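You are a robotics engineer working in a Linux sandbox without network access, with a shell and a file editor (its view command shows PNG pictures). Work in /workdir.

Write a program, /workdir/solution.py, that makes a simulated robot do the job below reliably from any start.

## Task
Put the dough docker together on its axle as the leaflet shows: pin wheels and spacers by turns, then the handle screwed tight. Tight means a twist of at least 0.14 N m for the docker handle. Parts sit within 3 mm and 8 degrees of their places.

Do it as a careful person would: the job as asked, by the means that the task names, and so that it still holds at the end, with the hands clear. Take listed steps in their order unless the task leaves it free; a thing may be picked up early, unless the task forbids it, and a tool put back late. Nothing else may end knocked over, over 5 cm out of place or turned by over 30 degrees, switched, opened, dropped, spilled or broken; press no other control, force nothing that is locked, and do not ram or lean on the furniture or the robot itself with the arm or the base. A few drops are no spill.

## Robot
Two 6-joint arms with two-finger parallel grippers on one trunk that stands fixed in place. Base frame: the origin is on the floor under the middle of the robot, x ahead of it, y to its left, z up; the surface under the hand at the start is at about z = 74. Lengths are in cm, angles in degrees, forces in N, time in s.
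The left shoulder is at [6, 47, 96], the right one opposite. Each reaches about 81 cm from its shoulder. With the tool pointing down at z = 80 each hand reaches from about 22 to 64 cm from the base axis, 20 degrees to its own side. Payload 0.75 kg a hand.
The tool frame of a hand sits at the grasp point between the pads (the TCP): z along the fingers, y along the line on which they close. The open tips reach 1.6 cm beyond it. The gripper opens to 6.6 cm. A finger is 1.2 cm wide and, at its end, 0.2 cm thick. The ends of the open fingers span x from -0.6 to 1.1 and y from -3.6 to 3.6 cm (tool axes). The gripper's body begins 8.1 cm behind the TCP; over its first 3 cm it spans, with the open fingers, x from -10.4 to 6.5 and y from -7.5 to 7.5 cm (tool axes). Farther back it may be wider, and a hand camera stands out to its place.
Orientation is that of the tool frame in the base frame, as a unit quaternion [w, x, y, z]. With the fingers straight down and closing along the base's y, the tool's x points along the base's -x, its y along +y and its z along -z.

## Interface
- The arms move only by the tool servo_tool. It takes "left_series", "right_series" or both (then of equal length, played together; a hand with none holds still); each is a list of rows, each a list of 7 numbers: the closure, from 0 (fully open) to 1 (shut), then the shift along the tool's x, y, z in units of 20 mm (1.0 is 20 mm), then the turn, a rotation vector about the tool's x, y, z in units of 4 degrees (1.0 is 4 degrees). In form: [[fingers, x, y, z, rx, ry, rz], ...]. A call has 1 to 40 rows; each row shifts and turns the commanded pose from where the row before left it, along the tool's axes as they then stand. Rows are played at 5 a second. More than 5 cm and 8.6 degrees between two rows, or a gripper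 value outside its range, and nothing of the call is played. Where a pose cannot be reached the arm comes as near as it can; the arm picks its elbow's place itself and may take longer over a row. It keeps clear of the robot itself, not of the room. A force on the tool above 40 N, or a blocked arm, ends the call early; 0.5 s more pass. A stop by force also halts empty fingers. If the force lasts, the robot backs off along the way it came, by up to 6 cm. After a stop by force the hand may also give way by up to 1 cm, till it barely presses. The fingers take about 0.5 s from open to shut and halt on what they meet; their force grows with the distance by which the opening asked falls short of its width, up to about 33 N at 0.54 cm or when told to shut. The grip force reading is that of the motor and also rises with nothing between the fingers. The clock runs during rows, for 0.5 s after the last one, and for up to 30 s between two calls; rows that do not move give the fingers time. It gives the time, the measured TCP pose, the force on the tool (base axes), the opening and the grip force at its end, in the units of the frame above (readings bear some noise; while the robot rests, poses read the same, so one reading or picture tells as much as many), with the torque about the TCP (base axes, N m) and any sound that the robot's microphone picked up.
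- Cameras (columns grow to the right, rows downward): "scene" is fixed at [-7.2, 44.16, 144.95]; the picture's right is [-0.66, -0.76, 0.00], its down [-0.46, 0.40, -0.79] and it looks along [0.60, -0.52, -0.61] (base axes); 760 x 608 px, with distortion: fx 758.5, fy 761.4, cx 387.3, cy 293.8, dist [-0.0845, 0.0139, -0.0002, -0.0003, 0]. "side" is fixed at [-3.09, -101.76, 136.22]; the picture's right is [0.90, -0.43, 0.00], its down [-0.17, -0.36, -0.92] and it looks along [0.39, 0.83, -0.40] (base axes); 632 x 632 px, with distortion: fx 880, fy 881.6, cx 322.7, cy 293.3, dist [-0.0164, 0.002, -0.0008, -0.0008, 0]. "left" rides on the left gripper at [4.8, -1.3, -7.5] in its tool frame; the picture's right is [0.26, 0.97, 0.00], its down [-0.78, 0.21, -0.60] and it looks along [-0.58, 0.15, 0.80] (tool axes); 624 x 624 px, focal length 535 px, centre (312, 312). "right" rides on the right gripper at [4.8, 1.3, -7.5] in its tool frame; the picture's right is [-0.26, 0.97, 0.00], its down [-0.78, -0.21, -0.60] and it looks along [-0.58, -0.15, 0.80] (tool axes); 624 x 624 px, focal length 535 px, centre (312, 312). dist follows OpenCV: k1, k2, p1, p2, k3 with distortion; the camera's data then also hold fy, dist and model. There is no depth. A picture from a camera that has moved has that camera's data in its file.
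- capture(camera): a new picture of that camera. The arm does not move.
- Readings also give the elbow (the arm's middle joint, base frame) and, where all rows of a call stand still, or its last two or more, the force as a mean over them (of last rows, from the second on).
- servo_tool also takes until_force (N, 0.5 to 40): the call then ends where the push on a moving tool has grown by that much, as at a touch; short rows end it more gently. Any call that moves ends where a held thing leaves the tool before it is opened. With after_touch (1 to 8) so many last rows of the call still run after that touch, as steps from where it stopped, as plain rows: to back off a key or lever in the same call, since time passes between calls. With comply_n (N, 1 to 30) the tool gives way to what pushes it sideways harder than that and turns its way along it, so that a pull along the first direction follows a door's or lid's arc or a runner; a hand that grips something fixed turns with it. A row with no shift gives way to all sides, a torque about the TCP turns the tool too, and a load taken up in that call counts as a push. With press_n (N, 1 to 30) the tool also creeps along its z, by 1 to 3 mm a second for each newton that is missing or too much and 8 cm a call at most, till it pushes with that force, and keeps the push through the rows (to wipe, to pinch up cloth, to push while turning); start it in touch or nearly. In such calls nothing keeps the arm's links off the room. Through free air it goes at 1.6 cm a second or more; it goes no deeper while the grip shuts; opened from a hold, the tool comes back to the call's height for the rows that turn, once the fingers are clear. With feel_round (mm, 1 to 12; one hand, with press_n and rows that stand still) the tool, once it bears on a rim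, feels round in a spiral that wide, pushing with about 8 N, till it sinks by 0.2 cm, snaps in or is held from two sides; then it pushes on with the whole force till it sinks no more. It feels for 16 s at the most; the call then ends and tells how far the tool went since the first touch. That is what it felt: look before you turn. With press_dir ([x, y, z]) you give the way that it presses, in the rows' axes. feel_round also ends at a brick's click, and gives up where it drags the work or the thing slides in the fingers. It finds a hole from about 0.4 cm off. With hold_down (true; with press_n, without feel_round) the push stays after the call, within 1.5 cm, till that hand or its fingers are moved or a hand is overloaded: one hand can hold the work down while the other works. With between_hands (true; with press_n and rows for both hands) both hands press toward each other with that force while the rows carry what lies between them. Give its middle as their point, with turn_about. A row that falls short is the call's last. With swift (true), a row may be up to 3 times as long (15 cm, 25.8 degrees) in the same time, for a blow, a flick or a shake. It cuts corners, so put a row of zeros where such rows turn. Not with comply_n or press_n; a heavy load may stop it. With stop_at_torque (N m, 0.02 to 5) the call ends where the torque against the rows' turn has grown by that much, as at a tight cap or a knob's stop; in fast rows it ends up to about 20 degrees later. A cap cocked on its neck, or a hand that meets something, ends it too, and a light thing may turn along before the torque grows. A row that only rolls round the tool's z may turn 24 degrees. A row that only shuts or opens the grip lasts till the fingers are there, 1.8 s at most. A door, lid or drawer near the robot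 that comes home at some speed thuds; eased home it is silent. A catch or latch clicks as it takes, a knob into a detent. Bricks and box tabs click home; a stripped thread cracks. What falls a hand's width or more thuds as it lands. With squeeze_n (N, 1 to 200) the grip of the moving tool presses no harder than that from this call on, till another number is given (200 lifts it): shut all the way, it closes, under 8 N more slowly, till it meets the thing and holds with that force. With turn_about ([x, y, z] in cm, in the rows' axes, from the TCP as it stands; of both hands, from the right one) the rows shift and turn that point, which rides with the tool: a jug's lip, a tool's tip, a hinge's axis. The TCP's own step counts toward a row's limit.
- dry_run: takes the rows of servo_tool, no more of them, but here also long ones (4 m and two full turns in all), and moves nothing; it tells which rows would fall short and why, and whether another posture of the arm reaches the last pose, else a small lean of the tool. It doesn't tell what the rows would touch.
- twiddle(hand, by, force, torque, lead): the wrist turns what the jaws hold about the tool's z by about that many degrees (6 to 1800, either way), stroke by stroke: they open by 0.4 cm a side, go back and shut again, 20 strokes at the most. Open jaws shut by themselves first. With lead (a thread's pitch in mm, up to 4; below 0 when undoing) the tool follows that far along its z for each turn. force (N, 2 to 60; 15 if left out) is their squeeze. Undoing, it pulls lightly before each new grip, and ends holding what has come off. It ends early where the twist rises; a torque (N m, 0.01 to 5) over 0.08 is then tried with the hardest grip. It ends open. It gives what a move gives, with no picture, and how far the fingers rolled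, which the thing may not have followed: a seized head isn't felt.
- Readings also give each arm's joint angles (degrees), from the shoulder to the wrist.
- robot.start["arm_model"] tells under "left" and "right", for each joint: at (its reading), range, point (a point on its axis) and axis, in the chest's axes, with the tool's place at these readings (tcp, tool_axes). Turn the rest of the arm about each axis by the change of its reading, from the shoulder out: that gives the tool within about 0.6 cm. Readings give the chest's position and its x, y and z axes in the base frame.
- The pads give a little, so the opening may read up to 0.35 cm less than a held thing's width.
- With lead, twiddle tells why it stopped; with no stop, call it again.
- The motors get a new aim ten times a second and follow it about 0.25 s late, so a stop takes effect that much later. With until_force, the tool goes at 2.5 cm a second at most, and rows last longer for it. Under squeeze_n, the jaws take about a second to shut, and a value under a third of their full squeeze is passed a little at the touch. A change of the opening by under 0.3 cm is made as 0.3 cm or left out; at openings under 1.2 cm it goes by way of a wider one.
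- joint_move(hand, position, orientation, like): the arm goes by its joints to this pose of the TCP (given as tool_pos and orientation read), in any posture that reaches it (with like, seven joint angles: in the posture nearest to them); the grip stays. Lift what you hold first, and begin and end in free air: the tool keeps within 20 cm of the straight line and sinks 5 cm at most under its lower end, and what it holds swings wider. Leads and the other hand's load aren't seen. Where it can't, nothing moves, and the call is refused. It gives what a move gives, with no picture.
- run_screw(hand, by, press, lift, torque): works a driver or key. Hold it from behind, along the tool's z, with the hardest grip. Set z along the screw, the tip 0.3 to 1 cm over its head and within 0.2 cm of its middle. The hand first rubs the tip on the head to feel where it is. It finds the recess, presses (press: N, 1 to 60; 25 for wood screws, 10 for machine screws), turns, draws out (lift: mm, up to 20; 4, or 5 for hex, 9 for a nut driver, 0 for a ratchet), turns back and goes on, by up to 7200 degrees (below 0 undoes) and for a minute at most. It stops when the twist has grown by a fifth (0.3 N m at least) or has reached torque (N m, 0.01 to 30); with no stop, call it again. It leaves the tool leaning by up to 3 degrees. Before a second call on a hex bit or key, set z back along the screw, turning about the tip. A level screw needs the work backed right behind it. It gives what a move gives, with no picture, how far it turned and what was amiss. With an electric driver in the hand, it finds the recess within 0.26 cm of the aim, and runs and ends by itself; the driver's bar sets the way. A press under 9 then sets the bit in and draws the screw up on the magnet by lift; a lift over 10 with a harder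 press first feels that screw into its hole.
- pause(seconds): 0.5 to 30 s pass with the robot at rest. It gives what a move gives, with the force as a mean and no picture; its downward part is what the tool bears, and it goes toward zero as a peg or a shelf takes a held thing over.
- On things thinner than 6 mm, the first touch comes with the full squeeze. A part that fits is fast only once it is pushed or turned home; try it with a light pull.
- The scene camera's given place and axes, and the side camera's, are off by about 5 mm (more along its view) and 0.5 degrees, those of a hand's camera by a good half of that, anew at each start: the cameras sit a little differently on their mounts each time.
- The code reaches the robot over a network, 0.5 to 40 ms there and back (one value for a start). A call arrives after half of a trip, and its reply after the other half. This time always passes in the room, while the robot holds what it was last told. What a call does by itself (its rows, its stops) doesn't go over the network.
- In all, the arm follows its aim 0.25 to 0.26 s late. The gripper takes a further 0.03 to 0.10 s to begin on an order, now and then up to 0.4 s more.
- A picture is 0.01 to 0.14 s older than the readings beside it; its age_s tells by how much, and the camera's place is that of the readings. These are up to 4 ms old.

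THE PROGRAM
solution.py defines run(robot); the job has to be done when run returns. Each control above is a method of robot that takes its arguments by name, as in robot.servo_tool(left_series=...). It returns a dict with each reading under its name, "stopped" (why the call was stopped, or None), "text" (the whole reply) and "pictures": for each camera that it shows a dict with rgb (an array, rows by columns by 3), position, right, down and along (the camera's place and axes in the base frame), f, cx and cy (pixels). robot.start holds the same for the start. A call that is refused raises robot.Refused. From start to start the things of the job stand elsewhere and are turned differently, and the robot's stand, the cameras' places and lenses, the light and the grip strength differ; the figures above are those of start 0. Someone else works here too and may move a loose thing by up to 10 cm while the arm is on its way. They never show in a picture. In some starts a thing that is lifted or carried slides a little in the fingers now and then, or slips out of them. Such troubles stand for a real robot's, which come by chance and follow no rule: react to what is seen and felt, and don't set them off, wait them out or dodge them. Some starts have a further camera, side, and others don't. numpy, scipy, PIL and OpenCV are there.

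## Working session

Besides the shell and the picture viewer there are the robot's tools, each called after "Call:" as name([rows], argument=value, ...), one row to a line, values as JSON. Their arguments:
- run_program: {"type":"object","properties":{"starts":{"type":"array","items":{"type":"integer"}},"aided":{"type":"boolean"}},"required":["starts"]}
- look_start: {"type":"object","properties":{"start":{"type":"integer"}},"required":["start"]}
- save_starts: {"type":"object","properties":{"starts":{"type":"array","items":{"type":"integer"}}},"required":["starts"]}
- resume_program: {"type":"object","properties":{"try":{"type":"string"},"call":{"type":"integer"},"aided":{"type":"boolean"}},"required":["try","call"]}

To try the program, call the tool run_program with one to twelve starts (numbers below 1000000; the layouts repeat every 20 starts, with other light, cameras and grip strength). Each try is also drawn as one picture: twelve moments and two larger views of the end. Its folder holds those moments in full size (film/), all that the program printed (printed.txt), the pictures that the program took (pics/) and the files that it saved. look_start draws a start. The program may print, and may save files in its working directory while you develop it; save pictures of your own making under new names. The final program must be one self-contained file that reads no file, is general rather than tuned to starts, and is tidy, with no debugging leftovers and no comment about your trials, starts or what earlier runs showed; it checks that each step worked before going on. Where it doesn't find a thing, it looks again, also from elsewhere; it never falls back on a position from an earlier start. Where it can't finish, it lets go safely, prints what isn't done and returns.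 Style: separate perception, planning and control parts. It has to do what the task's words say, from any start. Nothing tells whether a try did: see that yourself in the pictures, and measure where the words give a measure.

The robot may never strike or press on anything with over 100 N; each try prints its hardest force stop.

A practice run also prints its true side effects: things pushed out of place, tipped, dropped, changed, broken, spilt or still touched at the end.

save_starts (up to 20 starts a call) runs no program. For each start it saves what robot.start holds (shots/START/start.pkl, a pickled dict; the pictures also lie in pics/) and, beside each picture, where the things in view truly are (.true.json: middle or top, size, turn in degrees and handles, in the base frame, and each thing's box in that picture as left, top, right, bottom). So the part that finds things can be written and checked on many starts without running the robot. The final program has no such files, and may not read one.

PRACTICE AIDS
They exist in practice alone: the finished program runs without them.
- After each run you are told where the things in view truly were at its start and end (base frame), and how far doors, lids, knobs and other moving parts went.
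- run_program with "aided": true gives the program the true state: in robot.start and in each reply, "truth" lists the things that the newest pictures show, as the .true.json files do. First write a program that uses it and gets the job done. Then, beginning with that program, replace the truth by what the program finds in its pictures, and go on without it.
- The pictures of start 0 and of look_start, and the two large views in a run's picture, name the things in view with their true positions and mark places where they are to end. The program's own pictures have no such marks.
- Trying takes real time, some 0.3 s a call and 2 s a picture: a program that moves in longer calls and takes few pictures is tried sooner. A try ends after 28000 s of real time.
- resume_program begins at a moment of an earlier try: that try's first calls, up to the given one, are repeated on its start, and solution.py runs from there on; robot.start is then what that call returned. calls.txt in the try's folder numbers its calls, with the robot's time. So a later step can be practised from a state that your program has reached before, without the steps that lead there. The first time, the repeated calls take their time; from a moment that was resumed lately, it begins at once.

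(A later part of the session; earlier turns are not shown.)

```bash
cd /workdir && cat src/a_*.py src/b_*.py src/c_*.py
```

```text
"""Assembles the dough docker: five pin wheels and four spacers by turns, then the handle.

The file has five parts: geometry, perception (outline fitting and a filter that learns the arms'
errors), planning (grasp choice and paths), control (arm and gripper motion) and the job itself.
Lengths are in cm and angles in degrees; poses are 4 x 4 matrices.
"""
import collections
import contextlib
import functools
import itertools
from dataclasses import dataclass

import cv2
import numpy as np
from scipy import ndimage
from scipy.spatial import ConvexHull
from scipy.spatial.distance import cdist

# ======================================================================================
# Geometry
# ======================================================================================

UP = np.array([0.0, 0.0, 1.0])
DEG = np.pi / 180
HANDS = ("left", "right")


def norm(v):
    return float(np.linalg.norm(v))


def unit(v):
    v = np.asarray(v, float)
    return v / np.maximum(np.linalg.norm(v, axis=-1, keepdims=True), 1e-12)


def wrap(angle, period=360.0):
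    return (angle + period / 2) % period - period / 2


def rotation(vector):
    return cv2.Rodrigues(np.asarray(vector, float) * DEG)[0]


def rotation_vector(matrix):
    matrix = matrix[:3, :3]
    skew = (matrix - matrix.T)[[2, 0, 1], [1, 2, 0]] / 2
    if np.trace(matrix) > 0:
        return unit(skew) * np.arctan2(norm(skew), (np.trace(matrix) - 1) / 2) / DEG
    return cv2.Rodrigues(np.ascontiguousarray(matrix))[0].ravel() / DEG


def nearest_rotation(matrix):
    u, _, vt = np.linalg.svd(matrix)
    return u @ vt


def quaternion_axes(quaternion):
    w, *axis = quaternion
    return rotation(unit(axis) * 2 * np.arctan2(norm(axis), w) / DEG)


def turn_between(a, b):
    """The shortest rotation vector that takes direction a to direction b."""
    axis = np.cross(a, b)
    return unit(axis) * np.arctan2(norm(axis), np.dot(a, b)) / DEG


def make_pose(position=(0, 0, 0), axes=np.eye(3)):
    pose = np.eye(4)
    pose[:3, :3], pose[:3, 3] = axes, position
    return pose


def upright(position, yaw=0.0):
    return make_pose(position, rotation(UP * yaw))


def inverse(pose):
    return make_pose(-pose[:3, :3].T @ pose[:3, 3], pose[:3, :3].T)


def apply(pose, points):
    return np.asarray(points, float) @ pose[:3, :3].T + pose[:3, 3]


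def nudged(pose, shift=(0, 0, 0), turn=(0, 0, 0)):
    """The pose shifted, and turned about its own origin, along the axes of its parent frame."""
    return make_pose(pose[:3, 3] + shift, rotation(turn) @ pose[:3, :3])


def difference(a, b):
    """The shift and turn (six numbers) that nudge pose b to pose a."""
    return np.r_[a[:3, 3] - b[:3, 3], rotation_vector(a[:3, :3] @ b[:3, :3].T)]


def bearing(vector):
    return float(np.arctan2(vector[1], vector[0]) / DEG)


def lean(pose):
    return norm(turn_between(pose[:3, 2], UP))


def jacobian(function, size, step=1e-3):
    base = function(np.zeros(size))
    return base, np.array([function(d) - base for d in np.eye(size) * step]).T / step


class Chain:
    """Forward and inverse kinematics of one arm, in the terms of its own readings."""

    def __init__(self, model, chest):
        self.used = [i for i, axis in enumerate(model["axis"]) if norm(axis) > 0.5]
        self.zero = np.array(model["at"])[self.used]
        self.limits = np.array(model["range"])[self.used]
        self.points = apply(chest, model["point"])[self.used]
        self.axes = unit(np.array(model["axis"])[self.used] @ chest[:3, :3].T)
        self.tool = chest @ make_pose(model["tcp"], nearest_rotation(np.array(model["tool_axes"]).T))
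        self.shoulder = self.points[1]
        self.wrist = apply(inverse(self.tool), self.points[4])
        self.stretch = norm(self.points[2] - self.shoulder) + norm(self.points[4] - self.points[2])

    def frames(self, joints):
        """The tool's pose, and a point on each joint's axis with the axis' direction."""
        axes, origin = np.eye(3), np.zeros(3)
        points, directions = [], []
        for point, axis, angle in zip(self.points, self.axes, joints - self.zero):
            points.append(axes @ point + origin)
            directions.append(axes @ axis)
            axes = axes @ rotation(axis * angle)
            origin = points[-1] - axes @ point
        return make_pose(origin, axes) @ self.tool, np.array(points), np.array(directions)

    def forward(self, joints):
        return self.frames(joints)[0]

    def slope(self, joints):
        """The tool's pose, and the shift and turn that a degree of each joint gives it."""
        tool, points, directions = self.frames(joints)
        return tool, np.vstack([np.cross(directions, tool[:3, 3] - points).T * DEG, directions.T])

    def solve(self, pose, seed):
        """Joint angles near the seed that reach the pose, or None."""
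        if norm(apply(pose, self.wrist) - self.shoulder) > self.stretch:
            return None
        joints = np.array(seed, float)
        for _ in range(30):
            tool, slope = self.slope(joints)
            error = difference(pose, tool)
            if np.abs(error).max() < 1e-3:
                return joints
            step = np.linalg.solve(slope.T @ slope + 1e-6 * np.eye(6), slope.T @ error)
            joints += step * min(1.0, 20 / np.abs(step).max())
        return None


# ======================================================================================
# Perception: shapes
# ======================================================================================

TABLE_HEIGHT = 74.0
BOARD_HEIGHT = TABLE_HEIGHT + 1.2
COLLAR_RISE = 0.8       # a peg's collar holds its part so far above the board
ROD_LENGTH = 12.6
AXLE_LENGTH = 21.0      # from the table, as it stands in its socket
HANDLE_CAUGHT = 2.9     # the handle's middle above the axle's tip where the thread begins,
HANDLE_HOME = 2.4       # and where it ends
THREAD_PITCH = 0.125
OPENING = 6.6           # of a gripper, at its widest
PAD_MIDDLE = 0.255      # along the tool's x
TIP_REACH = 1.6         # along the tool's z
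FLIP = np.diag([1.0, -1.0, -1.0, 1.0])


class Solid:
    """A convex body, given by points on its surface."""

    def __init__(self, points):
        hull = ConvexHull(points)
        self.points = hull.points[hull.vertices]
        self.planes = np.unique(hull.equations.round(5), axis=0)

    def silhouette(self, eye):
        """The closed line round the body as seen from the eye, running clockwise in a picture."""
        rays = self.points - eye
        along = unit(unit(rays).mean(axis=0))
        right = unit(np.cross(np.eye(3)[np.argmin(np.abs(along))], along))
        flat = rays @ np.c_[right, np.cross(along, right)] / np.maximum(rays @ along, 0.1)[:, None]
        order = cv2.convexHull((1000 * flat).astype(np.float32), returnPoints=False).ravel()
        return self.points[np.r_[order, order[0]]]

    def hides(self, points, eye, margin):
        """Which of the points lie in or behind the body, grown by the margin."""
        at_point = points @ self.planes[:, :3].T + self.planes[:, 3] - margin
        at_eye = self.planes[:, :3] @ eye + self.planes[:, 3] - margin
        crossing = at_point / (at_point - at_eye + 1e-12)
        enter = np.where(at_point > 0, np.where(at_eye > 0, 2.0, crossing), 0.0).max(axis=1)
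        leave = np.where((at_point <= 0) & (at_eye > 0), crossing, 1.0).min(axis=1)
        return enter < leave


@dataclass
class Prism:
    """An upright body whose cross-section is a square, of some half width, with rounded corners."""
    half: float
    corner: float
    low: float
    high: float

    def distances(self, points):
        beside = np.hypot(*np.maximum(np.abs(points[:, :2]) - self.half + self.corner, 0).T) - self.corner
        beyond = np.maximum(self.low - points[:, 2], points[:, 2] - self.high)
        return np.hypot(np.maximum(beside, 0), np.maximum(beyond, 0)) + np.minimum(np.maximum(beside, beyond), 0)


@dataclass
class Shape:
    """Convex bodies whose silhouettes show in a picture, and further sharp lines on them."""
    solids: list
    creases: tuple = ()


def ring(radius, z, count=48):
    angles = np.linspace(0, 2 * np.pi, count + 1)
    return np.c_[radius * np.cos(angles), radius * np.sin(angles), np.full(count + 1, z)]


def lathed(profile, count=48):
    return np.vstack([ring(radius, z, count)[1:] for radius, z in profile])


def rectangle(half_x, half_y, z):
    return np.array([[1, 1, 1], [-1, 1, 1], [-1, -1, 1], [1, -1, 1], [1, 1, 1]]) * [half_x, half_y, z]


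def block(half_x, half_y, low, high):
    return np.vstack([rectangle(half_x, half_y, low), rectangle(half_x, half_y, high)])


def rounded_block(half, low, high, radius):
    ball = lathed([(np.cos(a), np.sin(a)) for a in np.linspace(-np.pi / 2, np.pi / 2, 9)], 16)
    corners = block(half - radius, half - radius, low + radius, high - radius)
    return (corners[:, None] + radius * ball).reshape(-1, 3)


def wheel_shape():
    pin = lathed([(0.35, 1.55), (0.18, 2.72), (0.11, 2.8)], 12) @ rotation([0, 90, 0]).T
    pins = [Solid(pin @ rotation(UP * yaw).T) for yaw in range(0, 360, 30)]
    hub = Solid(lathed([(1.55, -0.7), (1.6, -0.65), (1.6, 0.65), (1.55, 0.7)]))
    return Shape([hub] + pins, (ring(1.6, 0.65), ring(0.54, 0.7)))


def spacer_shape():
    body = Solid(lathed([(1.15, -0.5), (1.2, -0.45), (1.2, 0.45), (1.15, 0.5)]))
    return Shape([body], (ring(1.2, 0.45), ring(0.56, 0.5), ring(0.56, -0.5)))


def handle_shape():
    wood, nut = rounded_block(1.3, -2.0, 3.8, 0.5), lathed([(1.2, -3.8), (1.2, -2.0)])
    return Shape([Solid(wood), Solid(nut)])


def axle_shape():
    """The axle, with its origin at the middle of the tip."""
    rod = Solid(lathed([(0.4, -ROD_LENGTH), (0.4, -1.3), (0.385, -0.2), (0.31, 0.0)], 32))
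    collar = Solid(lathed([(1.2, -ROD_LENGTH - 0.4), (1.2, -ROD_LENGTH)]))
    grip = Solid(rounded_block(1.3, -ROD_LENGTH - 3.9, -ROD_LENGTH - 0.4, 0.5))
    return Shape([rod, collar, grip], (ring(0.31, 0.0), ring(0.4, -1.35), ring(1.2, -ROD_LENGTH)))


def socket_shape():
    """The axle's stand, with its origin where the axle's tip is."""
    plate, socket, tabs = (top - AXLE_LENGTH for top in (0.55, 4.85, 0.4))
    solids = block(2.57, 2.57, plate, socket), block(3.95, 3.95, -AXLE_LENGTH, plate), block(1.12, 6.15, -AXLE_LENGTH, tabs)
    return Shape([Solid(points) for points in solids], (rectangle(3.95, 3.95, plate), rectangle(2.57, 2.57, socket)))


def stand_shape():
    socket, axle = socket_shape(), axle_shape()
    return Shape(socket.solids + axle.solids, socket.creases + axle.creases)


def finger_corners(side, width, back):
    """A finger's cross-section so far behind its end, in the tool's axes: two inner, two outer corners."""
    inner, outer = width / 2 + 0.096 * back, width / 2 + 0.231 + 0.416 * back
    return np.array([[PAD_MIDDLE + sign * (0.493 + spread * back), side * y, TIP_REACH - back]
                     for y, spread in ((inner, 0.351), (outer, 0.208)) for sign in (1, -1)])


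def fingertips(width):
    return np.vstack([finger_corners(side, width, 0) for side in (-1, 1)])


def finger_solids(width):
    return [Solid(np.vstack([finger_corners(side, width, back) for back in (0, 7.5)])) for side in (-1, 1)]


def finger_edges(width):
    """The edges of the fingers that stand out against the background in the hand's own camera."""
    lines = []
    for side in (-1, 1):
        end, root = finger_corners(side, width, 0), finger_corners(side, width, 3.5)
        lines += [np.array(line) for line in (end[:2], (end[1], root[1]), (end[2], root[2]))]
    return Shape([], tuple(lines))


def is_white(hue, saturation, value):
    return (saturation < 0.33) & (value > 110)


def is_red(hue, saturation, value):
    return (np.abs(wrap(hue - 3)) < 15) & (saturation > 0.28) & (value > 25)


def is_wood(hue, saturation, value):
    return (np.abs(hue - 32) < 13) & (saturation > 0.35) & (value > 40)


def is_table(hue, saturation, value):
    return (saturation < 0.3) & (value < 140)


@dataclass(frozen=True)
class Grip:
    """A way to hold a part: the turn and the height of the line between the pads, and the tips' reach beyond it."""
    turn: float
    height: float
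    depth: float


@dataclass(eq=False)
class Kind:
    name: str
    shape: Shape
    bulk: Solid         # a plain body for what it hides
    period: float       # the least turn that leaves it looking the same; 0 for a round thing
    colour: object      # tells whether hue, saturation and value are those of its patch
    patch: np.ndarray
    radius: float = 0.0  # of the cylinder that encloses it
    half: float = 0.0   # from its origin down to its foot
    width: float = 0.0  # between the shut fingers
    grips: tuple = ()   # the best one first
    pitch: float = 0.0  # the best angle between its axis and the fingers,
    most_pitch: float = 53.0    # and the largest at which the camera sees the axle's tip under it
    leanings: tuple = (0, 17, 34)   # at which it may be set down

    @property
    def opening(self):
        """Of the fingers as they come at it."""
        return min(self.width + 1.5, OPENING)

    @property
    def prism(self):
        return Prism(1.3, 0.5, -self.half, self.half) if self is HANDLE else Prism(self.radius, self.radius, -self.half, self.half)

    @property
    def faces(self):
        """The turns that bring a side up which may be its top."""
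        return (np.eye(4),) if self is HANDLE else (np.eye(4), FLIP)

    def rests(self, tipped):
        """The poses in which it is looked for, over the room's origin: upright, or leaning and lying after a fall."""
        ground = TABLE_HEIGHT if self is STAND else BOARD_HEIGHT
        standing = [upright(UP * (ground + self.half), yaw) for yaw in np.arange(0, self.period or 1, 10)]
        if not tipped:
            return standing
        leaning = [nudged(pose, turn=turn) for pose in standing for turn in ring(24, 0, 6)[1:]]
        lying = [make_pose(UP * (ground + 0.5), rotation(UP * way) @ rotation([0, 90, 0]))
                 for way in range(0, 360 // len(self.faces), 10)]
        return {STAND: [], WHEEL: leaning, SPACER: leaning + lying, HANDLE: lying}[self]


WHEEL = Kind("pin wheel", wheel_shape(), Solid(lathed([(1.6, -0.7), (2.8, -0.1), (2.8, 0.1), (1.6, 0.7)], 12)),
             30, is_white, ring(1.1, 0.7, 6)[1:], radius=2.8, half=0.7, width=5.45,
             grips=(Grip(15, 0, 1.1), Grip(0, 0, 0.7), Grip(0, 0, 0.35)), pitch=30)
SPACER = Kind("spacer", spacer_shape(), Solid(lathed([(1.2, -0.5), (1.2, 0.5)], 16)),
              0, is_red, ring(0.85, 0.3, 6)[1:], radius=1.2, half=0.5, width=2.35,
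              grips=(Grip(0, 0, 0.7), Grip(0, 0.2, 0.3)), pitch=25)
HANDLE = Kind("handle", handle_shape(), Solid(block(1.3, 1.3, -3.8, 3.8)),
              90, is_wood, np.outer(np.linspace(-1.4, 3.2, 6), UP), radius=1.65, half=3.8, width=2.55,
              grips=(Grip(0, 2.0, 1.1), Grip(0, 2.0, 0.6), Grip(0, 0, 0.8)), pitch=15, most_pitch=37, leanings=(0, 90))
AXLE = Kind("axle", axle_shape(), Solid(lathed([(0.42, -ROD_LENGTH), (0.42, 0)], 8)), 0, is_wood, np.zeros((0, 3)))
STAND = Kind("axle's stand", stand_shape(),
             Solid(np.vstack([socket_shape().solids[0].points, rectangle(1.3, 1.3, -ROD_LENGTH)])),
             180, is_wood, ring(0.4, -ROD_LENGTH - 3.2, 6)[1:], radius=4.5, half=AXLE_LENGTH)
STAND_PRISMS = [Prism(half, corner, -AXLE_LENGTH, top)
                for half, corner, top in ((0.4, 0.4, 0), (1.3, 0.5, -ROD_LENGTH), (2.6, 0.2, -16.1), (4.0, 0.2, -20.4))]
PEG = Prism(0.7, 0.7, -COLLAR_RISE, COLLAR_RISE)
KINDS = (STAND, WHEEL, SPACER, HANDLE)
ORDER = (WHEEL, SPACER) * 4 + (WHEEL, HANDLE)


# ======================================================================================
# Perception: fitting shapes to the edges in a picture
# ======================================================================================


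def sample(image, pixels):
    pixels = np.asarray(pixels, np.float32)
    return cv2.remap(image, pixels[..., 0], pixels[..., 1], cv2.INTER_LINEAR)


class Picture:
    """A picture with its lens and the edges in it."""

    def __init__(self, rgb, focal, centre, radial, screens):
        self.rgb, self.focal, self.centre, self.radial = rgb, focal, centre, radial
        self.screens = screens      # (solid, pose in the camera's frame) of what may stand in the way
        self.size = np.array(rgb.shape[1::-1])
        self.smooth = cv2.GaussianBlur(rgb, (0, 0), 0.9)
        gx = cv2.Sobel(self.smooth, cv2.CV_32F, 1, 0, scale=1 / 8)
        gy = cv2.Sobel(self.smooth, cv2.CV_32F, 0, 1, scale=1 / 8)
        self.tensor = np.dstack([(gx * gx).mean(2), (gx * gy).mean(2), (gy * gy).mean(2)])
        xx, xy, yy = self.tensor.transpose(2, 0, 1)
        self.grain = float(np.sqrt(np.median(xx + yy))) + 0.3
        around = cv2.GaussianBlur(xx + yy, (0, 0), 2.0)
        self.directions = np.dstack([xx - yy, 2 * xy]) / (0.6 * (xx + yy + around) + 4 * self.grain ** 2)[..., None]

    @classmethod
    def of(cls, data):
        return cls(np.asarray(data["rgb"], np.float32), np.array([data["f"], data.get("fy", data["f"])]),
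                   np.array([data["cx"], data["cy"]]) - 0.5, np.array(data.get("dist", (0, 0)), float)[:2], [])

    def halved(self):
        return Picture(cv2.resize(self.rgb, None, fx=0.5, fy=0.5, interpolation=cv2.INTER_AREA),
                       self.focal / 2, (self.centre - 0.5) / 2, self.radial, self.screens)

    def coarse(self, depth):
        """The picture, shrunk till it has at most 18 pixels to the cm at this depth."""
        return self if self.focal[0] / max(depth, 7.5) < 18 else self.halved.coarse(depth)

    def colours(self, points):
        """Hue, saturation and value where some rows of points (camera frame) fall."""
        return cv2.cvtColor(sample(self.smooth, self.project(points)), cv2.COLOR_RGB2HSV).transpose(2, 0, 1)

    def paper_value(self):
        """A brightness between that of the table and that of paper."""
        _, saturation, value = cv2.cvtColor(self.smooth[::4, ::4], cv2.COLOR_RGB2HSV).transpose(2, 0, 1)
        return max(125.0, 1.5 * np.percentile(np.append(value[saturation < 0.33], 0), 40))

    def project(self, points):
        flat = points[..., :2] / np.maximum(points[..., 2:], 0.5)
        r2 = np.minimum((flat ** 2).sum(-1, keepdims=True), 1.5)
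        return flat * (1 + self.radial[0] * r2 + self.radial[1] * r2 ** 2) * self.focal + self.centre

    def contains(self, pixels, border=3):
        return ((pixels >= border) & (pixels <= self.size - 1 - border)).all(axis=-1)

    def shows(self, points):
        """Which points (camera frame) are within the picture and behind none of its screens."""
        seen = self.contains(self.project(points)) & (points[:, 2] > 1)
        for solid, pose in self.screens:
            back = inverse(pose)
            seen[seen] = ~solid.hides(apply(back, points[seen]), back[:3, 3], 0.06)
        return seen


class Outline:
    """Points along the lines of a shape that a picture would show at a pose in the camera's frame."""

    def __init__(self, picture, shape, pose, count=500):
        self.picture = picture
        eye = inverse(pose)[:3, 3]
        lines = [solid.silhouette(eye) for solid in shape.solids] + list(shape.creases)
        starts = np.vstack([line[:-1] for line in lines])
        steps = np.vstack([np.diff(line, axis=0) for line in lines])
        line_of = np.concatenate([np.full(len(line) - 1, i) for i, line in enumerate(lines)])
        lengths = np.linalg.norm(unit(starts + steps - eye) - unit(starts - eye), axis=1) * picture.focal[0] + 1e-9
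        ends = np.cumsum(lengths)
        for spacing in (ends[-1] / count, ends[-1] / count / 5):
            marks = np.arange(0.5, ends[-1], max(2.0, spacing))
            piece = np.searchsorted(ends, marks)
            points = starts[piece] + steps[piece] * (1 - (ends[piece] - marks) / lengths[piece])[:, None]
            seen = np.ones(len(points), bool)
            for solid in shape.solids:
                seen[seen] = ~solid.hides(points[seen], eye, -0.015)
            own = seen.sum()
            seen[seen] = picture.shows(apply(pose, points[seen]))
            if spacing < 2 or seen.sum() > own / 3:
                break
        self.share = seen.sum() / max(own, 1)
        self.points, self.tangents = points[seen], unit(steps[piece][seen])
        self.outer = line_of[piece][seen] < len(shape.solids)
        self.scant = len(self.points) < 12

    def pixels(self, pose):
        """Where the points fall, and the lines' normals there (outward on silhouettes)."""
        at = self.picture.project(apply(pose, self.points))
        along = unit(self.picture.project(apply(pose, self.points + 0.01 * self.tangents)) - at)
        return at, np.c_[along[:, 1], -along[:, 0]]

    def agreement(self, pose, shifts=np.zeros((1, 3))):
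        """For each small shift of the pose and each point, how well an edge there runs along the line."""
        at, normals = self.pixels(pose)
        flow = self.picture.project(apply(pose, self.points) + 0.1 * np.eye(3)[:, None]) - at
        found = sample(self.picture.directions, at + np.tensordot(shifts / 0.1, flow, 1))
        doubled = np.c_[normals[:, 0] ** 2 - normals[:, 1] ** 2, 2 * normals[:, 0] * normals[:, 1]]
        return np.einsum("spk,pk->sp", found, doubled.astype(np.float32))

    def edges(self, pose, reach):
        """The likeliest edge on each point's normal: its place, the normal and a weight."""
        at, normals = self.pixels(pose)
        offsets = np.arange(-reach - 0.5, reach + 0.6, 0.5)
        xx, xy, yy = sample(self.picture.tensor, at[:, None] + normals[:, None] * offsets[:, None]).transpose(2, 0, 1)
        nx, ny = normals[:, :1], normals[:, 1:]
        across = np.maximum(xx * nx * nx + 2 * xy * nx * ny + yy * ny * ny, 1e-6)
        strength = ndimage.gaussian_filter1d(np.sqrt(across), 0.8, axis=1)
        quality = (across / (xx + yy + 1e-6)) ** 3 * strength / (strength + 5 * self.picture.grain)
        peaks = (strength[:, 1:-1] > strength[:, :-2]) & (strength[:, 1:-1] >= strength[:, 2:])
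        merit = peaks * (quality * np.exp(-(offsets / reach) ** 2))[:, 1:-1]
        rows, best = np.arange(len(at)), merit.argmax(axis=1) + 1
        before, peak, after = (strength[rows, best + k] for k in (-1, 0, 1))
        fine = np.clip(0.25 * (after - before) / np.maximum(2 * peak - before - after, 1e-6), -0.25, 0.25)
        return at + normals * (offsets[best] + fine)[:, None], normals, quality[rows, best] * (merit.max(axis=1) > 0)


@dataclass
class Fit:
    """A shape's pose in the camera's frame. The edges alone ask that root @ nudge + rest be zero."""
    pose: np.ndarray
    score: float = 0.0
    share: float = 0.0
    root: np.ndarray = None
    rest: np.ndarray = None

    def rank(self):
        """Sorts the best fit first; the hidden part of an outline counts as a poor match."""
        return -self.score * self.share - 0.3 * (1 - self.share)


def square_grid(reach, step):
    span = np.arange(-int(reach / step), int(reach / step) + 1) * step
    return np.stack(np.meshgrid(span, span, [0.0]), -1).reshape(-1, 3)


def slide(picture, shape, pose, shifts):
    """The best of some shifts of a shape from a pose."""
    outline = Outline(picture, shape, pose, 160)
    if outline.scant or not len(shifts):
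        return Fit(pose)
    scores = outline.agreement(pose, shifts).mean(axis=1)
    return Fit(nudged(pose, shifts[scores.argmax()]), float(scores.max()), outline.share)


def refine(picture, shape, pose, expected, spread, reaches):
    """Draws a shape's outline onto the nearest edges; the pose is held to the expected one by its covariance."""
    stiffness = np.zeros((7, 7))
    stiffness[:6, :6], stiffness[6, 6] = np.linalg.inv(spread), 1 / 0.3 ** 2
    for reach in reaches:
        outline = Outline(picture, shape, pose)
        if outline.scant:
            return Fit(pose)
        edges, normals, quality = outline.edges(pose, reach)
        swell = 0.0     # silhouettes may seem some tenths of a pixel too fat or too thin
        for _ in range(4):
            def gaps(d):
                return ((picture.project(apply(nudged(pose, d[:3], d[3:]), outline.points)) - edges) * normals).sum(1)
            gap, slope = jacobian(gaps, 6)
            slope = np.c_[slope, outline.outer]
            weight = quality / (1 + ((gap + swell * outline.outer) / (0.3 * reach)) ** 2) ** 2 / (0.5 * reach) ** 2
            hessian, gradient = slope.T @ (slope * weight[:, None]), slope.T @ (weight * gap)
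            step = -np.linalg.solve(hessian + stiffness, gradient + stiffness @ np.r_[difference(pose, expected), 0])
            pose, swell = nudged(pose, step[:3], step[3:6]), step[6]
    gradient += hessian[:, :6] @ step[:6]
    coupling = hessian[:6, 6] / (hessian[6, 6] + stiffness[6, 6])
    root = np.linalg.cholesky(hessian[:6, :6] - np.outer(coupling, hessian[6, :6]) + 1e-6 * np.eye(6)).T
    rest = np.linalg.solve(root.T, gradient[:6] - coupling * gradient[6])
    return Fit(pose, float(outline.agreement(pose).mean()), outline.share, root, rest)


def spread_of(shift, turn):
    return np.diag(np.r_[np.ones(3) * shift, np.ones(3) * turn] ** 2)


def guesses(outline, pose, spread, most):
    """Poses that span the likely changes of an outline's form, and sideways shifts that span the rest."""
    at, normals = outline.pixels(pose)
    flow = jacobian(lambda d: outline.pixels(nudged(pose, d[:3], d[3:]))[0].ravel(), 6)[1]
    root = np.linalg.cholesky(spread)
    drift = np.linalg.lstsq(flow[:, :2], flow @ root, rcond=None)[0]
    warp = np.einsum("pk,pkd->pd", normals, (flow @ root - flow[:, :2] @ drift).reshape(-1, 2, 6))
    _, sizes, ways = np.linalg.svd(warp / np.sqrt(len(at)), full_matrices=False)
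    for spacing in 1.4 * 1.15 ** np.arange(30):
        steps = np.maximum(spacing / (sizes[:4] + 1e-6), 0.35)
        grid = np.array(list(itertools.product(*(np.arange(-(2.8 // step), 2.8 // step + 1) * step for step in steps))))
        grid = grid[np.linalg.norm(grid, axis=1) < 2.9]
        if len(grid) <= most:
            break
    pixel = np.sqrt(len(at)) / norm(flow[:, 0])
    shifts = square_grid(min(3 * np.linalg.norm(drift, 2) + 3 * pixel, 60 * pixel), 1.5 * pixel)
    root[:2] -= drift
    return [nudged(pose, d[:3], d[3:]) for d in grid @ ways[:4] @ root.T], shifts


def locate(picture, shape, expected, spread, most=30):
    """The best fit of a shape that is expected at a pose with some covariance, from at most so many guesses."""
    outline = Outline(picture.coarse(expected[2, 3]), shape, expected, 160)
    if outline.scant:
        return Fit(expected)
    poses, shifts = guesses(outline, expected, spread, most)
    fits = [slide(outline.picture, shape, pose, shifts) for pose in poses]
    for level, count, reaches in ((outline.picture, 3 + most // 30, (4, 2.5)), (picture, 2, (6, 4, 2.5, 2))):
        best = sorted(fits, key=lambda fit: -fit.score)[:count]
        fits = [refine(level, shape, fit.pose, expected, 2 * spread, reaches) for fit in best]
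    return max(fits, key=lambda fit: fit.score)
```

```bash
cd /workdir && cat src/d_*.py src/e_*.py
```

```text
# ======================================================================================
# Perception: what is believed about the hands, the cameras and the things
# ======================================================================================


class Belief:
    """One Gaussian over the corrections to all poses, so that each sighting also calibrates the arm."""

    def __init__(self):
        self.mean, self.cov = np.zeros(0), np.zeros((0, 0))

    def allot(self, count):
        self.mean, self.cov = np.pad(self.mean, (0, count)), np.pad(self.cov, (0, count))
        return np.arange(len(self.mean) - count, len(self.mean))

    def forget(self, slots, spread, keep=0.0):
        self.mean[slots] *= keep
        self.cov[slots] *= keep
        self.cov[:, slots] *= keep
        self.blur(slots, np.sqrt(1 - keep ** 2) * np.asarray(spread))

    def blur(self, slots, spread):
        self.cov[slots, slots] += np.square(spread)

    def relation(self, frame, seen_from, values):
        """One frame's pose within another, and its slope with respect to the corrections."""
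        slots = np.union1d(frame.depends_on(), seen_from.depends_on())
        scatter = np.eye(len(values))[slots]

        def relative(change):
            return inverse(seen_from.pose_at(values + change @ scatter)) @ frame.pose_at(values + change @ scatter)
        pose = relative(np.zeros(len(slots)))
        return pose, jacobian(lambda change: difference(relative(change), pose), len(slots))[1] @ scatter

    def expect(self, frame, camera):
        pose, slope = self.relation(frame, camera, self.mean)
        return pose, slope @ self.cov @ slope.T

    def absorb(self, frame, camera, fit, doubt, gate=np.inf):
        """Takes in a fit whose own error has the covariance doubt, unless it is more surprising than the gate."""
        values, noise = self.mean, 2 * np.eye(6) + fit.root @ doubt @ fit.root.T
        for _ in range(2):
            pose, slope = self.relation(frame, camera, values)
            slope = fit.root @ slope
            miss = fit.root @ difference(pose, fit.pose) + fit.rest + slope @ (self.mean - values)
            weights = np.linalg.inv(slope @ self.cov @ slope.T + noise)
            gain = self.cov @ slope.T @ weights
            values = self.mean - gain @ miss
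        if miss @ weights @ miss > gate:
            return False
        shrink = np.eye(len(values)) - gain @ slope
        self.mean, self.cov = values, shrink @ self.cov @ shrink.T + gain @ noise @ gain.T
        return True


class Frame:
    """A rough pose, in the room or on a hand, with a correction that the belief keeps."""

    def __init__(self, belief, pose, spread, parent=None):
        self.belief, self.slots = belief, belief.allot(6)
        self.put(pose, spread, parent)

    def put(self, pose, spread, parent=None):
        self.rough, self.parent = pose, parent
        self.belief.forget(self.slots, spread)

    def depends_on(self):
        return np.r_[self.slots, self.parent.depends_on()] if self.parent else self.slots

    def local_at(self, values):
        return nudged(self.rough, *values[self.slots].reshape(2, 3))

    def pose_at(self, values):
        return self.parent.pose_at(values) @ self.local_at(values) if self.parent else self.local_at(values)

    @property
    def local(self):
        return self.local_at(self.belief.mean)

    @property
    def pose(self):
        return self.pose_at(self.belief.mean)

    @property
    def place(self):
        return self.pose[:3, 3]


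class Hand:
    """Where a tool truly is: its joints and its base are off by a fixed part and one that varies with posture."""
    FIXED = (0.7, 0.7, 0.7, 2.0, 2.0, 2.0, 0.3, 0.3, 0.3)
    VARYING = (0.1, 0.1, 0.1, 0.35, 0.35, 0.35)

    def __init__(self, belief, chain, joints):
        self.belief, self.chain, self.joints, self.pictured_at = belief, chain, joints, joints
        self.fixed, self.varying = belief.allot(9), belief.allot(6)
        belief.forget(self.fixed, self.FIXED)
        belief.forget(self.varying, self.VARYING)

    def catch_up(self):
        """Lets the varying errors fade by the way that the joints have come since the last picture."""
        way = norm(self.joints - self.pictured_at)
        self.belief.forget(self.varying, self.VARYING, np.exp(-way / 600 - (way / 70) ** 2))
        self.pictured_at = self.joints

    def depends_on(self):
        return np.r_[self.fixed, self.varying]

    def errors(self, values):
        return values[self.fixed[:6]] + values[self.varying], values[self.fixed[6:]]

    def pose_at(self, values):
        offsets, shift = self.errors(values)
        return nudged(self.chain.forward(self.joints + offsets), shift)

    @property
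    def pose(self):
        return self.pose_at(self.belief.mean)

    def posture(self, joints):
        """The tool's true pose and the joints' places at these joint readings."""
        offsets, shift = self.errors(self.belief.mean)
        tool, points, _ = self.chain.frames(joints + offsets)
        return nudged(tool, shift), points + shift

    def joints_for(self, pose, seed=None):
        """The joint readings at which the tool truly has this pose, or None."""
        offsets, shift = self.errors(self.belief.mean)
        joints = self.chain.solve(nudged(pose, -shift), (self.joints if seed is None else seed) + offsets)
        return None if joints is None else joints - offsets


# ======================================================================================
# Perception: the scene
# ======================================================================================

WORK_AREA = np.array([[15.0, -70.0], [75.0, 50.0]])     # what the arms can reach of the table lies within


def work_grid(step, z):
    """The middles of square cells that cover the work area, by rows and columns."""
    xs, ys = (np.arange(low + step / 2, high, step) for low, high in WORK_AREA.T)
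    return np.stack(np.broadcast_arrays(xs[:, None], ys, z), axis=-1)


def spaced(places, distance):
    """The places in their order, without those that are nearer than the distance to an earlier one."""
    kept = []
    for place in places:
        if all(norm((place - other)[:2]) >= distance for other in kept):
            kept.append(place)
            yield place


class Thing(Frame):
    def __init__(self, belief, kind, pose, spread, parent=None):
        super().__init__(belief, pose, spread, parent)
        self.kind = kind

    @property
    def lowest(self):
        return apply(self.pose, self.kind.bulk.points)[:, 2].min()

    @property
    def support(self):
        """The height of what a loose part rests on: the table, a board or a peg's collar."""
        lowest = self.lowest
        return min((TABLE_HEIGHT, BOARD_HEIGHT, BOARD_HEIGHT + COLLAR_RISE), key=lambda level: abs(level - lowest - 0.1))


class Camera(Frame):
    """A camera in the room or on an arm. One on an arm finds its own place from the fingers in its picture."""

    def __init__(self, belief, data, arm=None):
        pose = make_pose(data["position"], nearest_rotation(np.c_[data["right"], data["down"], data["along"]]))
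        self.arm, self.lens = arm, Picture.of(data)
        if not arm:
            super().__init__(belief, pose, np.zeros(6))
            return
        super().__init__(belief, inverse(arm.tool) @ pose, [0.3] * 3 + [0.4] * 3, arm.hand)
        fit = locate(self.lens, finger_edges(arm.width), *belief.expect(arm.hand, self))
        if fit.score > 0.4:
            belief.absorb(arm.hand, self, fit, spread_of(0.02, 0.4))

    def would_see(self, points, held):
        """The share of some points, given in the tool's axes, that would show past the fingers and a held part."""
        into_camera = inverse(self.local)
        self.lens.screens[:] = [(finger, into_camera) for finger in finger_solids(held.kind.width)]
        self.lens.screens.append((held.kind.bulk, into_camera @ held.local))
        return self.lens.shows(apply(into_camera, points)).mean()


class Tabletop:
    """A map of where the table was last seen bare."""
    STEP = 0.5

    def __init__(self):
        self.points = work_grid(self.STEP, TABLE_HEIGHT)
        self.room = np.zeros(self.points.shape[:2])     # how far the bare table goes on round each point

    def note(self, picture, camera):
        points = apply(inverse(camera), self.points)
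        seen = picture.shows(points.reshape(-1, 3)).reshape(self.room.shape)
        seen &= np.linalg.norm(points, axis=-1) < 2.2 * (camera[2, 3] - TABLE_HEIGHT)
        bare = np.where(seen, is_table(*picture.colours(points)), self.room > 0)
        self.room = ndimage.distance_transform_edt(bare) * self.STEP

    def bare(self, points):
        cells = (points[:, :2] - self.points[0, 0, :2]) / self.STEP
        return ndimage.map_coordinates(self.room, cells.T, order=1).min() > 0.3


class Scene:
    """What is known of the things: the stand with its axle, the loose parts, the held one and those on the axle."""
    BOARD_SPAN = 22     # parts within this distance may share a board, and move with it

    def __init__(self, robot, belief, arms):
        self.robot, self.belief, self.tabletop = robot, belief, Tabletop()
        self.cameras = {name: Camera(belief, data, arms.get(name)) for name, data in robot.start["pictures"].items()}
        self.stand = self.axle = self.held = None
        self.loose, self.stack, self.empty_pegs = [], [], []
        self.doubtful = []      # loose parts that need a second look

    def view(self, name):
        return View(self, self.cameras[name], Picture.of(self.robot.capture(camera=name)["pictures"][name]))

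    def things(self):
        return [thing for thing in (self.stand, self.axle, self.held, *self.stack, *self.loose) if thing]

    def loose_parts(self, kind):
        return [part for part in self.loose if part.kind is kind]

    def missing(self, kind):
        return (STAND, *ORDER).count(kind) - sum(thing.kind is kind for thing in self.things())

    def hints(self, kinds, fallen):
        """Where the fixed cameras show something like a missing thing. They are too far off to tell more."""
        views = [self.view(name) for name, camera in self.cameras.items() if not camera.arm]
        for kind, view in itertools.product(kinds, views):
            for fit in view.candidates(kind, fallen):
                if self.missing(kind):
                    yield apply(view.camera.pose, fit.pose[:3, 3])

    def add(self, thing, doubtful):
        if thing.kind is STAND:
            self.stand, self.axle = thing, Thing(self.belief, AXLE, np.eye(4), np.zeros(6), thing)
            self.stir()
        else:
            self.loose.append(thing)
            self.doubtful += [thing] * bool(doubtful)

    def drop(self, *parts):
        self.loose = [part for part in self.loose if part not in parts]
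        self.doubtful = [part for part in self.doubtful if part not in parts]

    def neighbours(self, part):
        return [other for other in self.loose if norm(other.place - part.place) < self.BOARD_SPAN]

    def take(self, part, hold, hand):
        """Notes that a loose part is in a hand, which may have shifted its board a little."""
        for other in self.neighbours(part):
            self.belief.blur(other.slots, [0.15, 0.15, 0, 0, 0, 1.0])
        if part.support > BOARD_HEIGHT:
            self.empty_pegs.append(make_pose([*part.place[:2], part.lowest]))
        self.drop(part)
        part.put(hold, np.zeros(6), hand)
        self.held = part

    def lose(self, part, confirmed=()):
        """Forgets a loose part that is not where it was, and its neighbours unless they are confirmed."""
        self.drop(*(other for other in self.neighbours(part) if other not in confirmed))
        self.empty_pegs = [peg for peg in self.empty_pegs if norm(peg[:3, 3] - part.place) > self.BOARD_SPAN]

    def stir(self):
        """Allows for the play of the axle in its socket and of the parts on it, after they were touched."""
        self.belief.forget(self.axle.slots, [0.06, 0.06, 0.02, 0.2, 0.2, 2.0], keep=0.6)
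        for part in self.stack:
            self.belief.forget(part.slots, [0.08, 0.08, 0.03, 0.4, 0.4, 3.0], keep=0.6)

    def seat(self, kind):
        """How high above the axle's tip the middle of the next part comes to rest."""
        if kind is HANDLE:
            return HANDLE_CAUGHT
        return sum(2 * part.kind.half for part in self.stack) + kind.half - ROD_LENGTH

    def threaded(self):
        """Whether the axle's tip is within the held part."""
        foot = apply(inverse(self.axle.pose) @ self.held.pose, -UP * self.held.kind.half)
        return foot[2] < -0.4 and norm(foot[:2]) < 0.8

    def obstacles(self, spared=None):
        """Prisms, each with its pose, that enclose what stands, or may stand, on the table."""
        if not self.stand:
            return [(Prism(100, 100, 0, TABLE_HEIGHT + AXLE_LENGTH), np.eye(4))]
        stand = self.stand.pose
        return ([(prism, stand) for prism in STAND_PRISMS] + [(PEG, peg) for peg in self.empty_pegs]
                + [(part.kind.prism, part.pose) for part in self.loose + self.stack if part is not spared])


class View:
    """One picture of the scene, in which known things are sighted and new ones searched for."""
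    ENOUGH_FOR_A_HINT, ENOUGH_IF_EXPECTED, ENOUGH_IF_NEW, BEYOND_DOUBT = 0.57, 0.62, 0.72, 0.86     # evidence
    RANGE = 50      # within which a hand's camera is trusted to tell that a thing is there or gone
    CELL = 5.0

    def __init__(self, scene, camera, picture):
        self.scene, self.belief, self.camera, self.picture = scene, scene.belief, camera, picture
        self.fingers = finger_solids(camera.arm.width) if camera.arm else []
        if camera.arm:
            camera.arm.hand.catch_up()

    def screen_all_but(self, spared):
        into_camera = inverse(self.camera.pose)
        self.picture.screens[:] = [(finger, inverse(self.camera.local)) for finger in self.fingers] + [
            (thing.kind.bulk, into_camera @ thing.pose) for thing in self.scene.things()
            if thing is not spared and {thing, spared} != {self.scene.stand, self.scene.axle}]

    def evidence(self, kind, fit):
        """How well a fit's outline follows the edges. The right colour adds to it, but glare may take that away."""
        patch = apply(fit.pose, kind.patch)
        patch = patch[self.picture.shows(patch)]
        return fit.score + 0.15 * (kind.colour(*self.picture.colours(patch[None])).mean() if len(patch) else 0.8)

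    def absorb(self, thing, fit):
        """Takes in a fit. Its size, and so its distance, is less sure than the rest, and a round thing's turn is void."""
        along_ray = np.r_[fit.pose[:3, 3] * (0.015 if thing.kind is AXLE else 0.005), 0, 0, 0]
        about_axis = np.r_[0, 0, 0, fit.pose[:3, 2] * (0 if thing.kind.period else 30)]
        doubt = spread_of(0.015 + 0.0005 * fit.pose[2, 3], 0.4 + 0.02 * fit.pose[2, 3])
        doubt += np.outer(along_ray, along_ray) + np.outer(about_axis, about_axis)
        return self.belief.absorb(thing, self.camera, fit, doubt, gate=40)

    def share(self, thing):
        """How much of a thing's outline this picture should show."""
        self.screen_all_but(thing)
        return Outline(self.picture, thing.kind.shape, inverse(self.camera.pose) @ thing.pose, 160).share

    def sight(self, thing, most=30, enough=ENOUGH_IF_EXPECTED):
        """Looks for a thing where it is believed to be, and corrects the belief; tells whether it is there."""
        self.screen_all_but(thing)
        expected, spread = self.belief.expect(thing, self.camera)
        fit = locate(self.picture, thing.kind.shape, expected, spread + spread_of(0.1, 0.7), most)
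        return self.evidence(thing.kind, fit) > enough and self.absorb(thing, fit)

    def sight_axle(self):
        """Sights the axle and the topmost wheel on it; tells whether the place of the tip is confirmed."""
        wheels = [part for part in self.scene.stack if part.kind is WHEEL][-1:]
        return any([self.share(thing) > least and self.sight(thing)
                    for thing, least in zip([self.scene.axle] + wheels, (0.03, 0.25))])

    def sight_seated(self, kind, spin=None):
        """Looks for the next part in its seat on the axle, and adds it to the stack if it is there."""
        spread = [0.1, 0.1, 0.3 if kind is HANDLE else 0.04, 1.0, 1.0, 1 + kind.period / (4 if spin is None else 15)]
        part = Thing(self.belief, kind, upright(UP * self.scene.seat(kind), spin or 0.0), spread, self.scene.axle)
        if self.sight(part, 90):
            self.scene.stack.append(part)
            self.sight_axle()
        return part in self.scene.stack

    def scan(self, kind, tipped):
        """Rough fits of a kind in each cell of the work area, where the picture has its colour."""
        into_camera = inverse(self.camera.pose)
        shifts = square_grid(self.CELL / 2 + 0.1, 0.2) @ into_camera[:3, :3].T
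        rests = kind.rests(tipped)
        for cell in work_grid(self.CELL, 0.0).reshape(-1, 3):
            for rest in rests:
                pose = into_camera @ nudged(rest, cell)
                if pose[2, 3] < 8 or not self.picture.contains(self.picture.project(apply(pose, kind.patch[0])), -60):
                    break
                likely = kind.colour(*self.picture.colours(apply(pose, kind.patch) + shifts[:, None])).mean(axis=1)
                if not likely.any():
                    break
                if likely.max() > 0.8:
                    yield slide(self.picture.coarse(pose[2, 3]), kind.shape, pose, shifts[likely > 0.8])

    def on_paper(self, kind, fit):
        around = apply(fit.pose, kind.patch.mean(axis=0)) + ring(1.5 * kind.radius + 0.5, 0, 24)
        _, saturation, value = self.picture.colours(around[None])
        return np.mean((saturation < 0.33) & (value > self.picture.paper_value)) > 0.5

    def fits(self, kind, tipped):
        """Fine fits from the best rough ones that differ from each other."""
        tried = []
        for rough in sorted(self.scan(kind, tipped), key=Fit.rank):
            if rough.score < 0.15 or len(tried) >= self.scene.missing(kind) + 6:
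                break
            place_and_axis = np.r_[rough.pose[:3, 3] / kind.radius, rough.pose[:3, 2]]
            if rough.share > 0.6 and all(norm(place_and_axis - other) > 0.9 for other in tried):
                tried.append(place_and_axis)
                along_ray = np.r_[1.5 * unit(rough.pose[:3, 3]), 0, 0, 0]
                spread = spread_of(0.2, 6.0 if tipped else 3.0) + np.outer(along_ray, along_ray)
                fit = locate(self.picture, kind.shape, rough.pose, spread, 90 if tipped else 30)
                if fit.share > (0.9 if tipped and kind is HANDLE else 0.6):
                    yield fit

    def candidates(self, kind, fallen):
        """Convincing fits of a missing kind, one on each line of sight. Drawings on the leaflet do not count."""
        if not self.scene.missing(kind):
            return []
        self.screen_all_but(None)
        enough = self.ENOUGH_IF_NEW if self.camera.arm else self.ENOUGH_FOR_A_HINT
        taken = [apply(inverse(self.camera.pose), thing.place) for thing in self.scene.things() if thing.kind is kind]
        found = []
        for fit in sorted((fit for tipped in {False, fallen} for fit in self.fits(kind, tipped)), key=Fit.rank):
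            apart = all(norm(np.cross(unit(fit.pose[:3, 3]), place)) > kind.radius for place in taken)
            if apart and self.evidence(kind, fit) > enough and not self.on_paper(kind, fit):
                found.append(fit)
                taken.append(fit.pose[:3, 3])
        return found

    def discover(self, kind, fallen):
        """Adds to the scene what the picture shows of the missing things of a kind."""
        for fit in self.candidates(kind, fallen):
            if not self.scene.missing(kind) or norm(fit.pose[:3, 3]) > self.RANGE:
                continue
            pose = self.camera.pose @ fit.pose
            if kind is STAND or not fallen:
                pose = upright([*pose[:2, 3], kind.rests(False)[0][2, 3]], bearing(pose[:, 0]))
            level = [0.1, 0.1, 0.1] if kind is STAND else [1.2, 5.0, 5.0]
            thing = Thing(self.belief, kind, pose, [5.0, 5.0, *level, 10.0 if kind.period or fallen else 0.1])
            if self.absorb(thing, fit):
                self.scene.add(thing, self.evidence(kind, fit) < self.BEYOND_DOUBT)

    def take_stock(self, fallen=False):
        """Sights the loose things in view, forgets those that are gone and searches for the missing ones."""
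        if self.scene.stand and self.share(self.scene.stand) > 0.5:
            self.sight(self.scene.stand)
        shares = {part: self.share(part) for part in self.scene.loose}
        confirmed = [part for part, share in shares.items() if share > 0.6 and self.sight(part)]
        for part, share in shares.items():
            if share > 0.95 and part not in confirmed and norm(part.place - self.camera.place) < self.RANGE:
                self.scene.lose(part, confirmed)
        for kind in KINDS:
            self.discover(kind, fallen)
        self.screen_all_but(None)
        self.scene.tabletop.note(self.picture, self.camera.pose)
```

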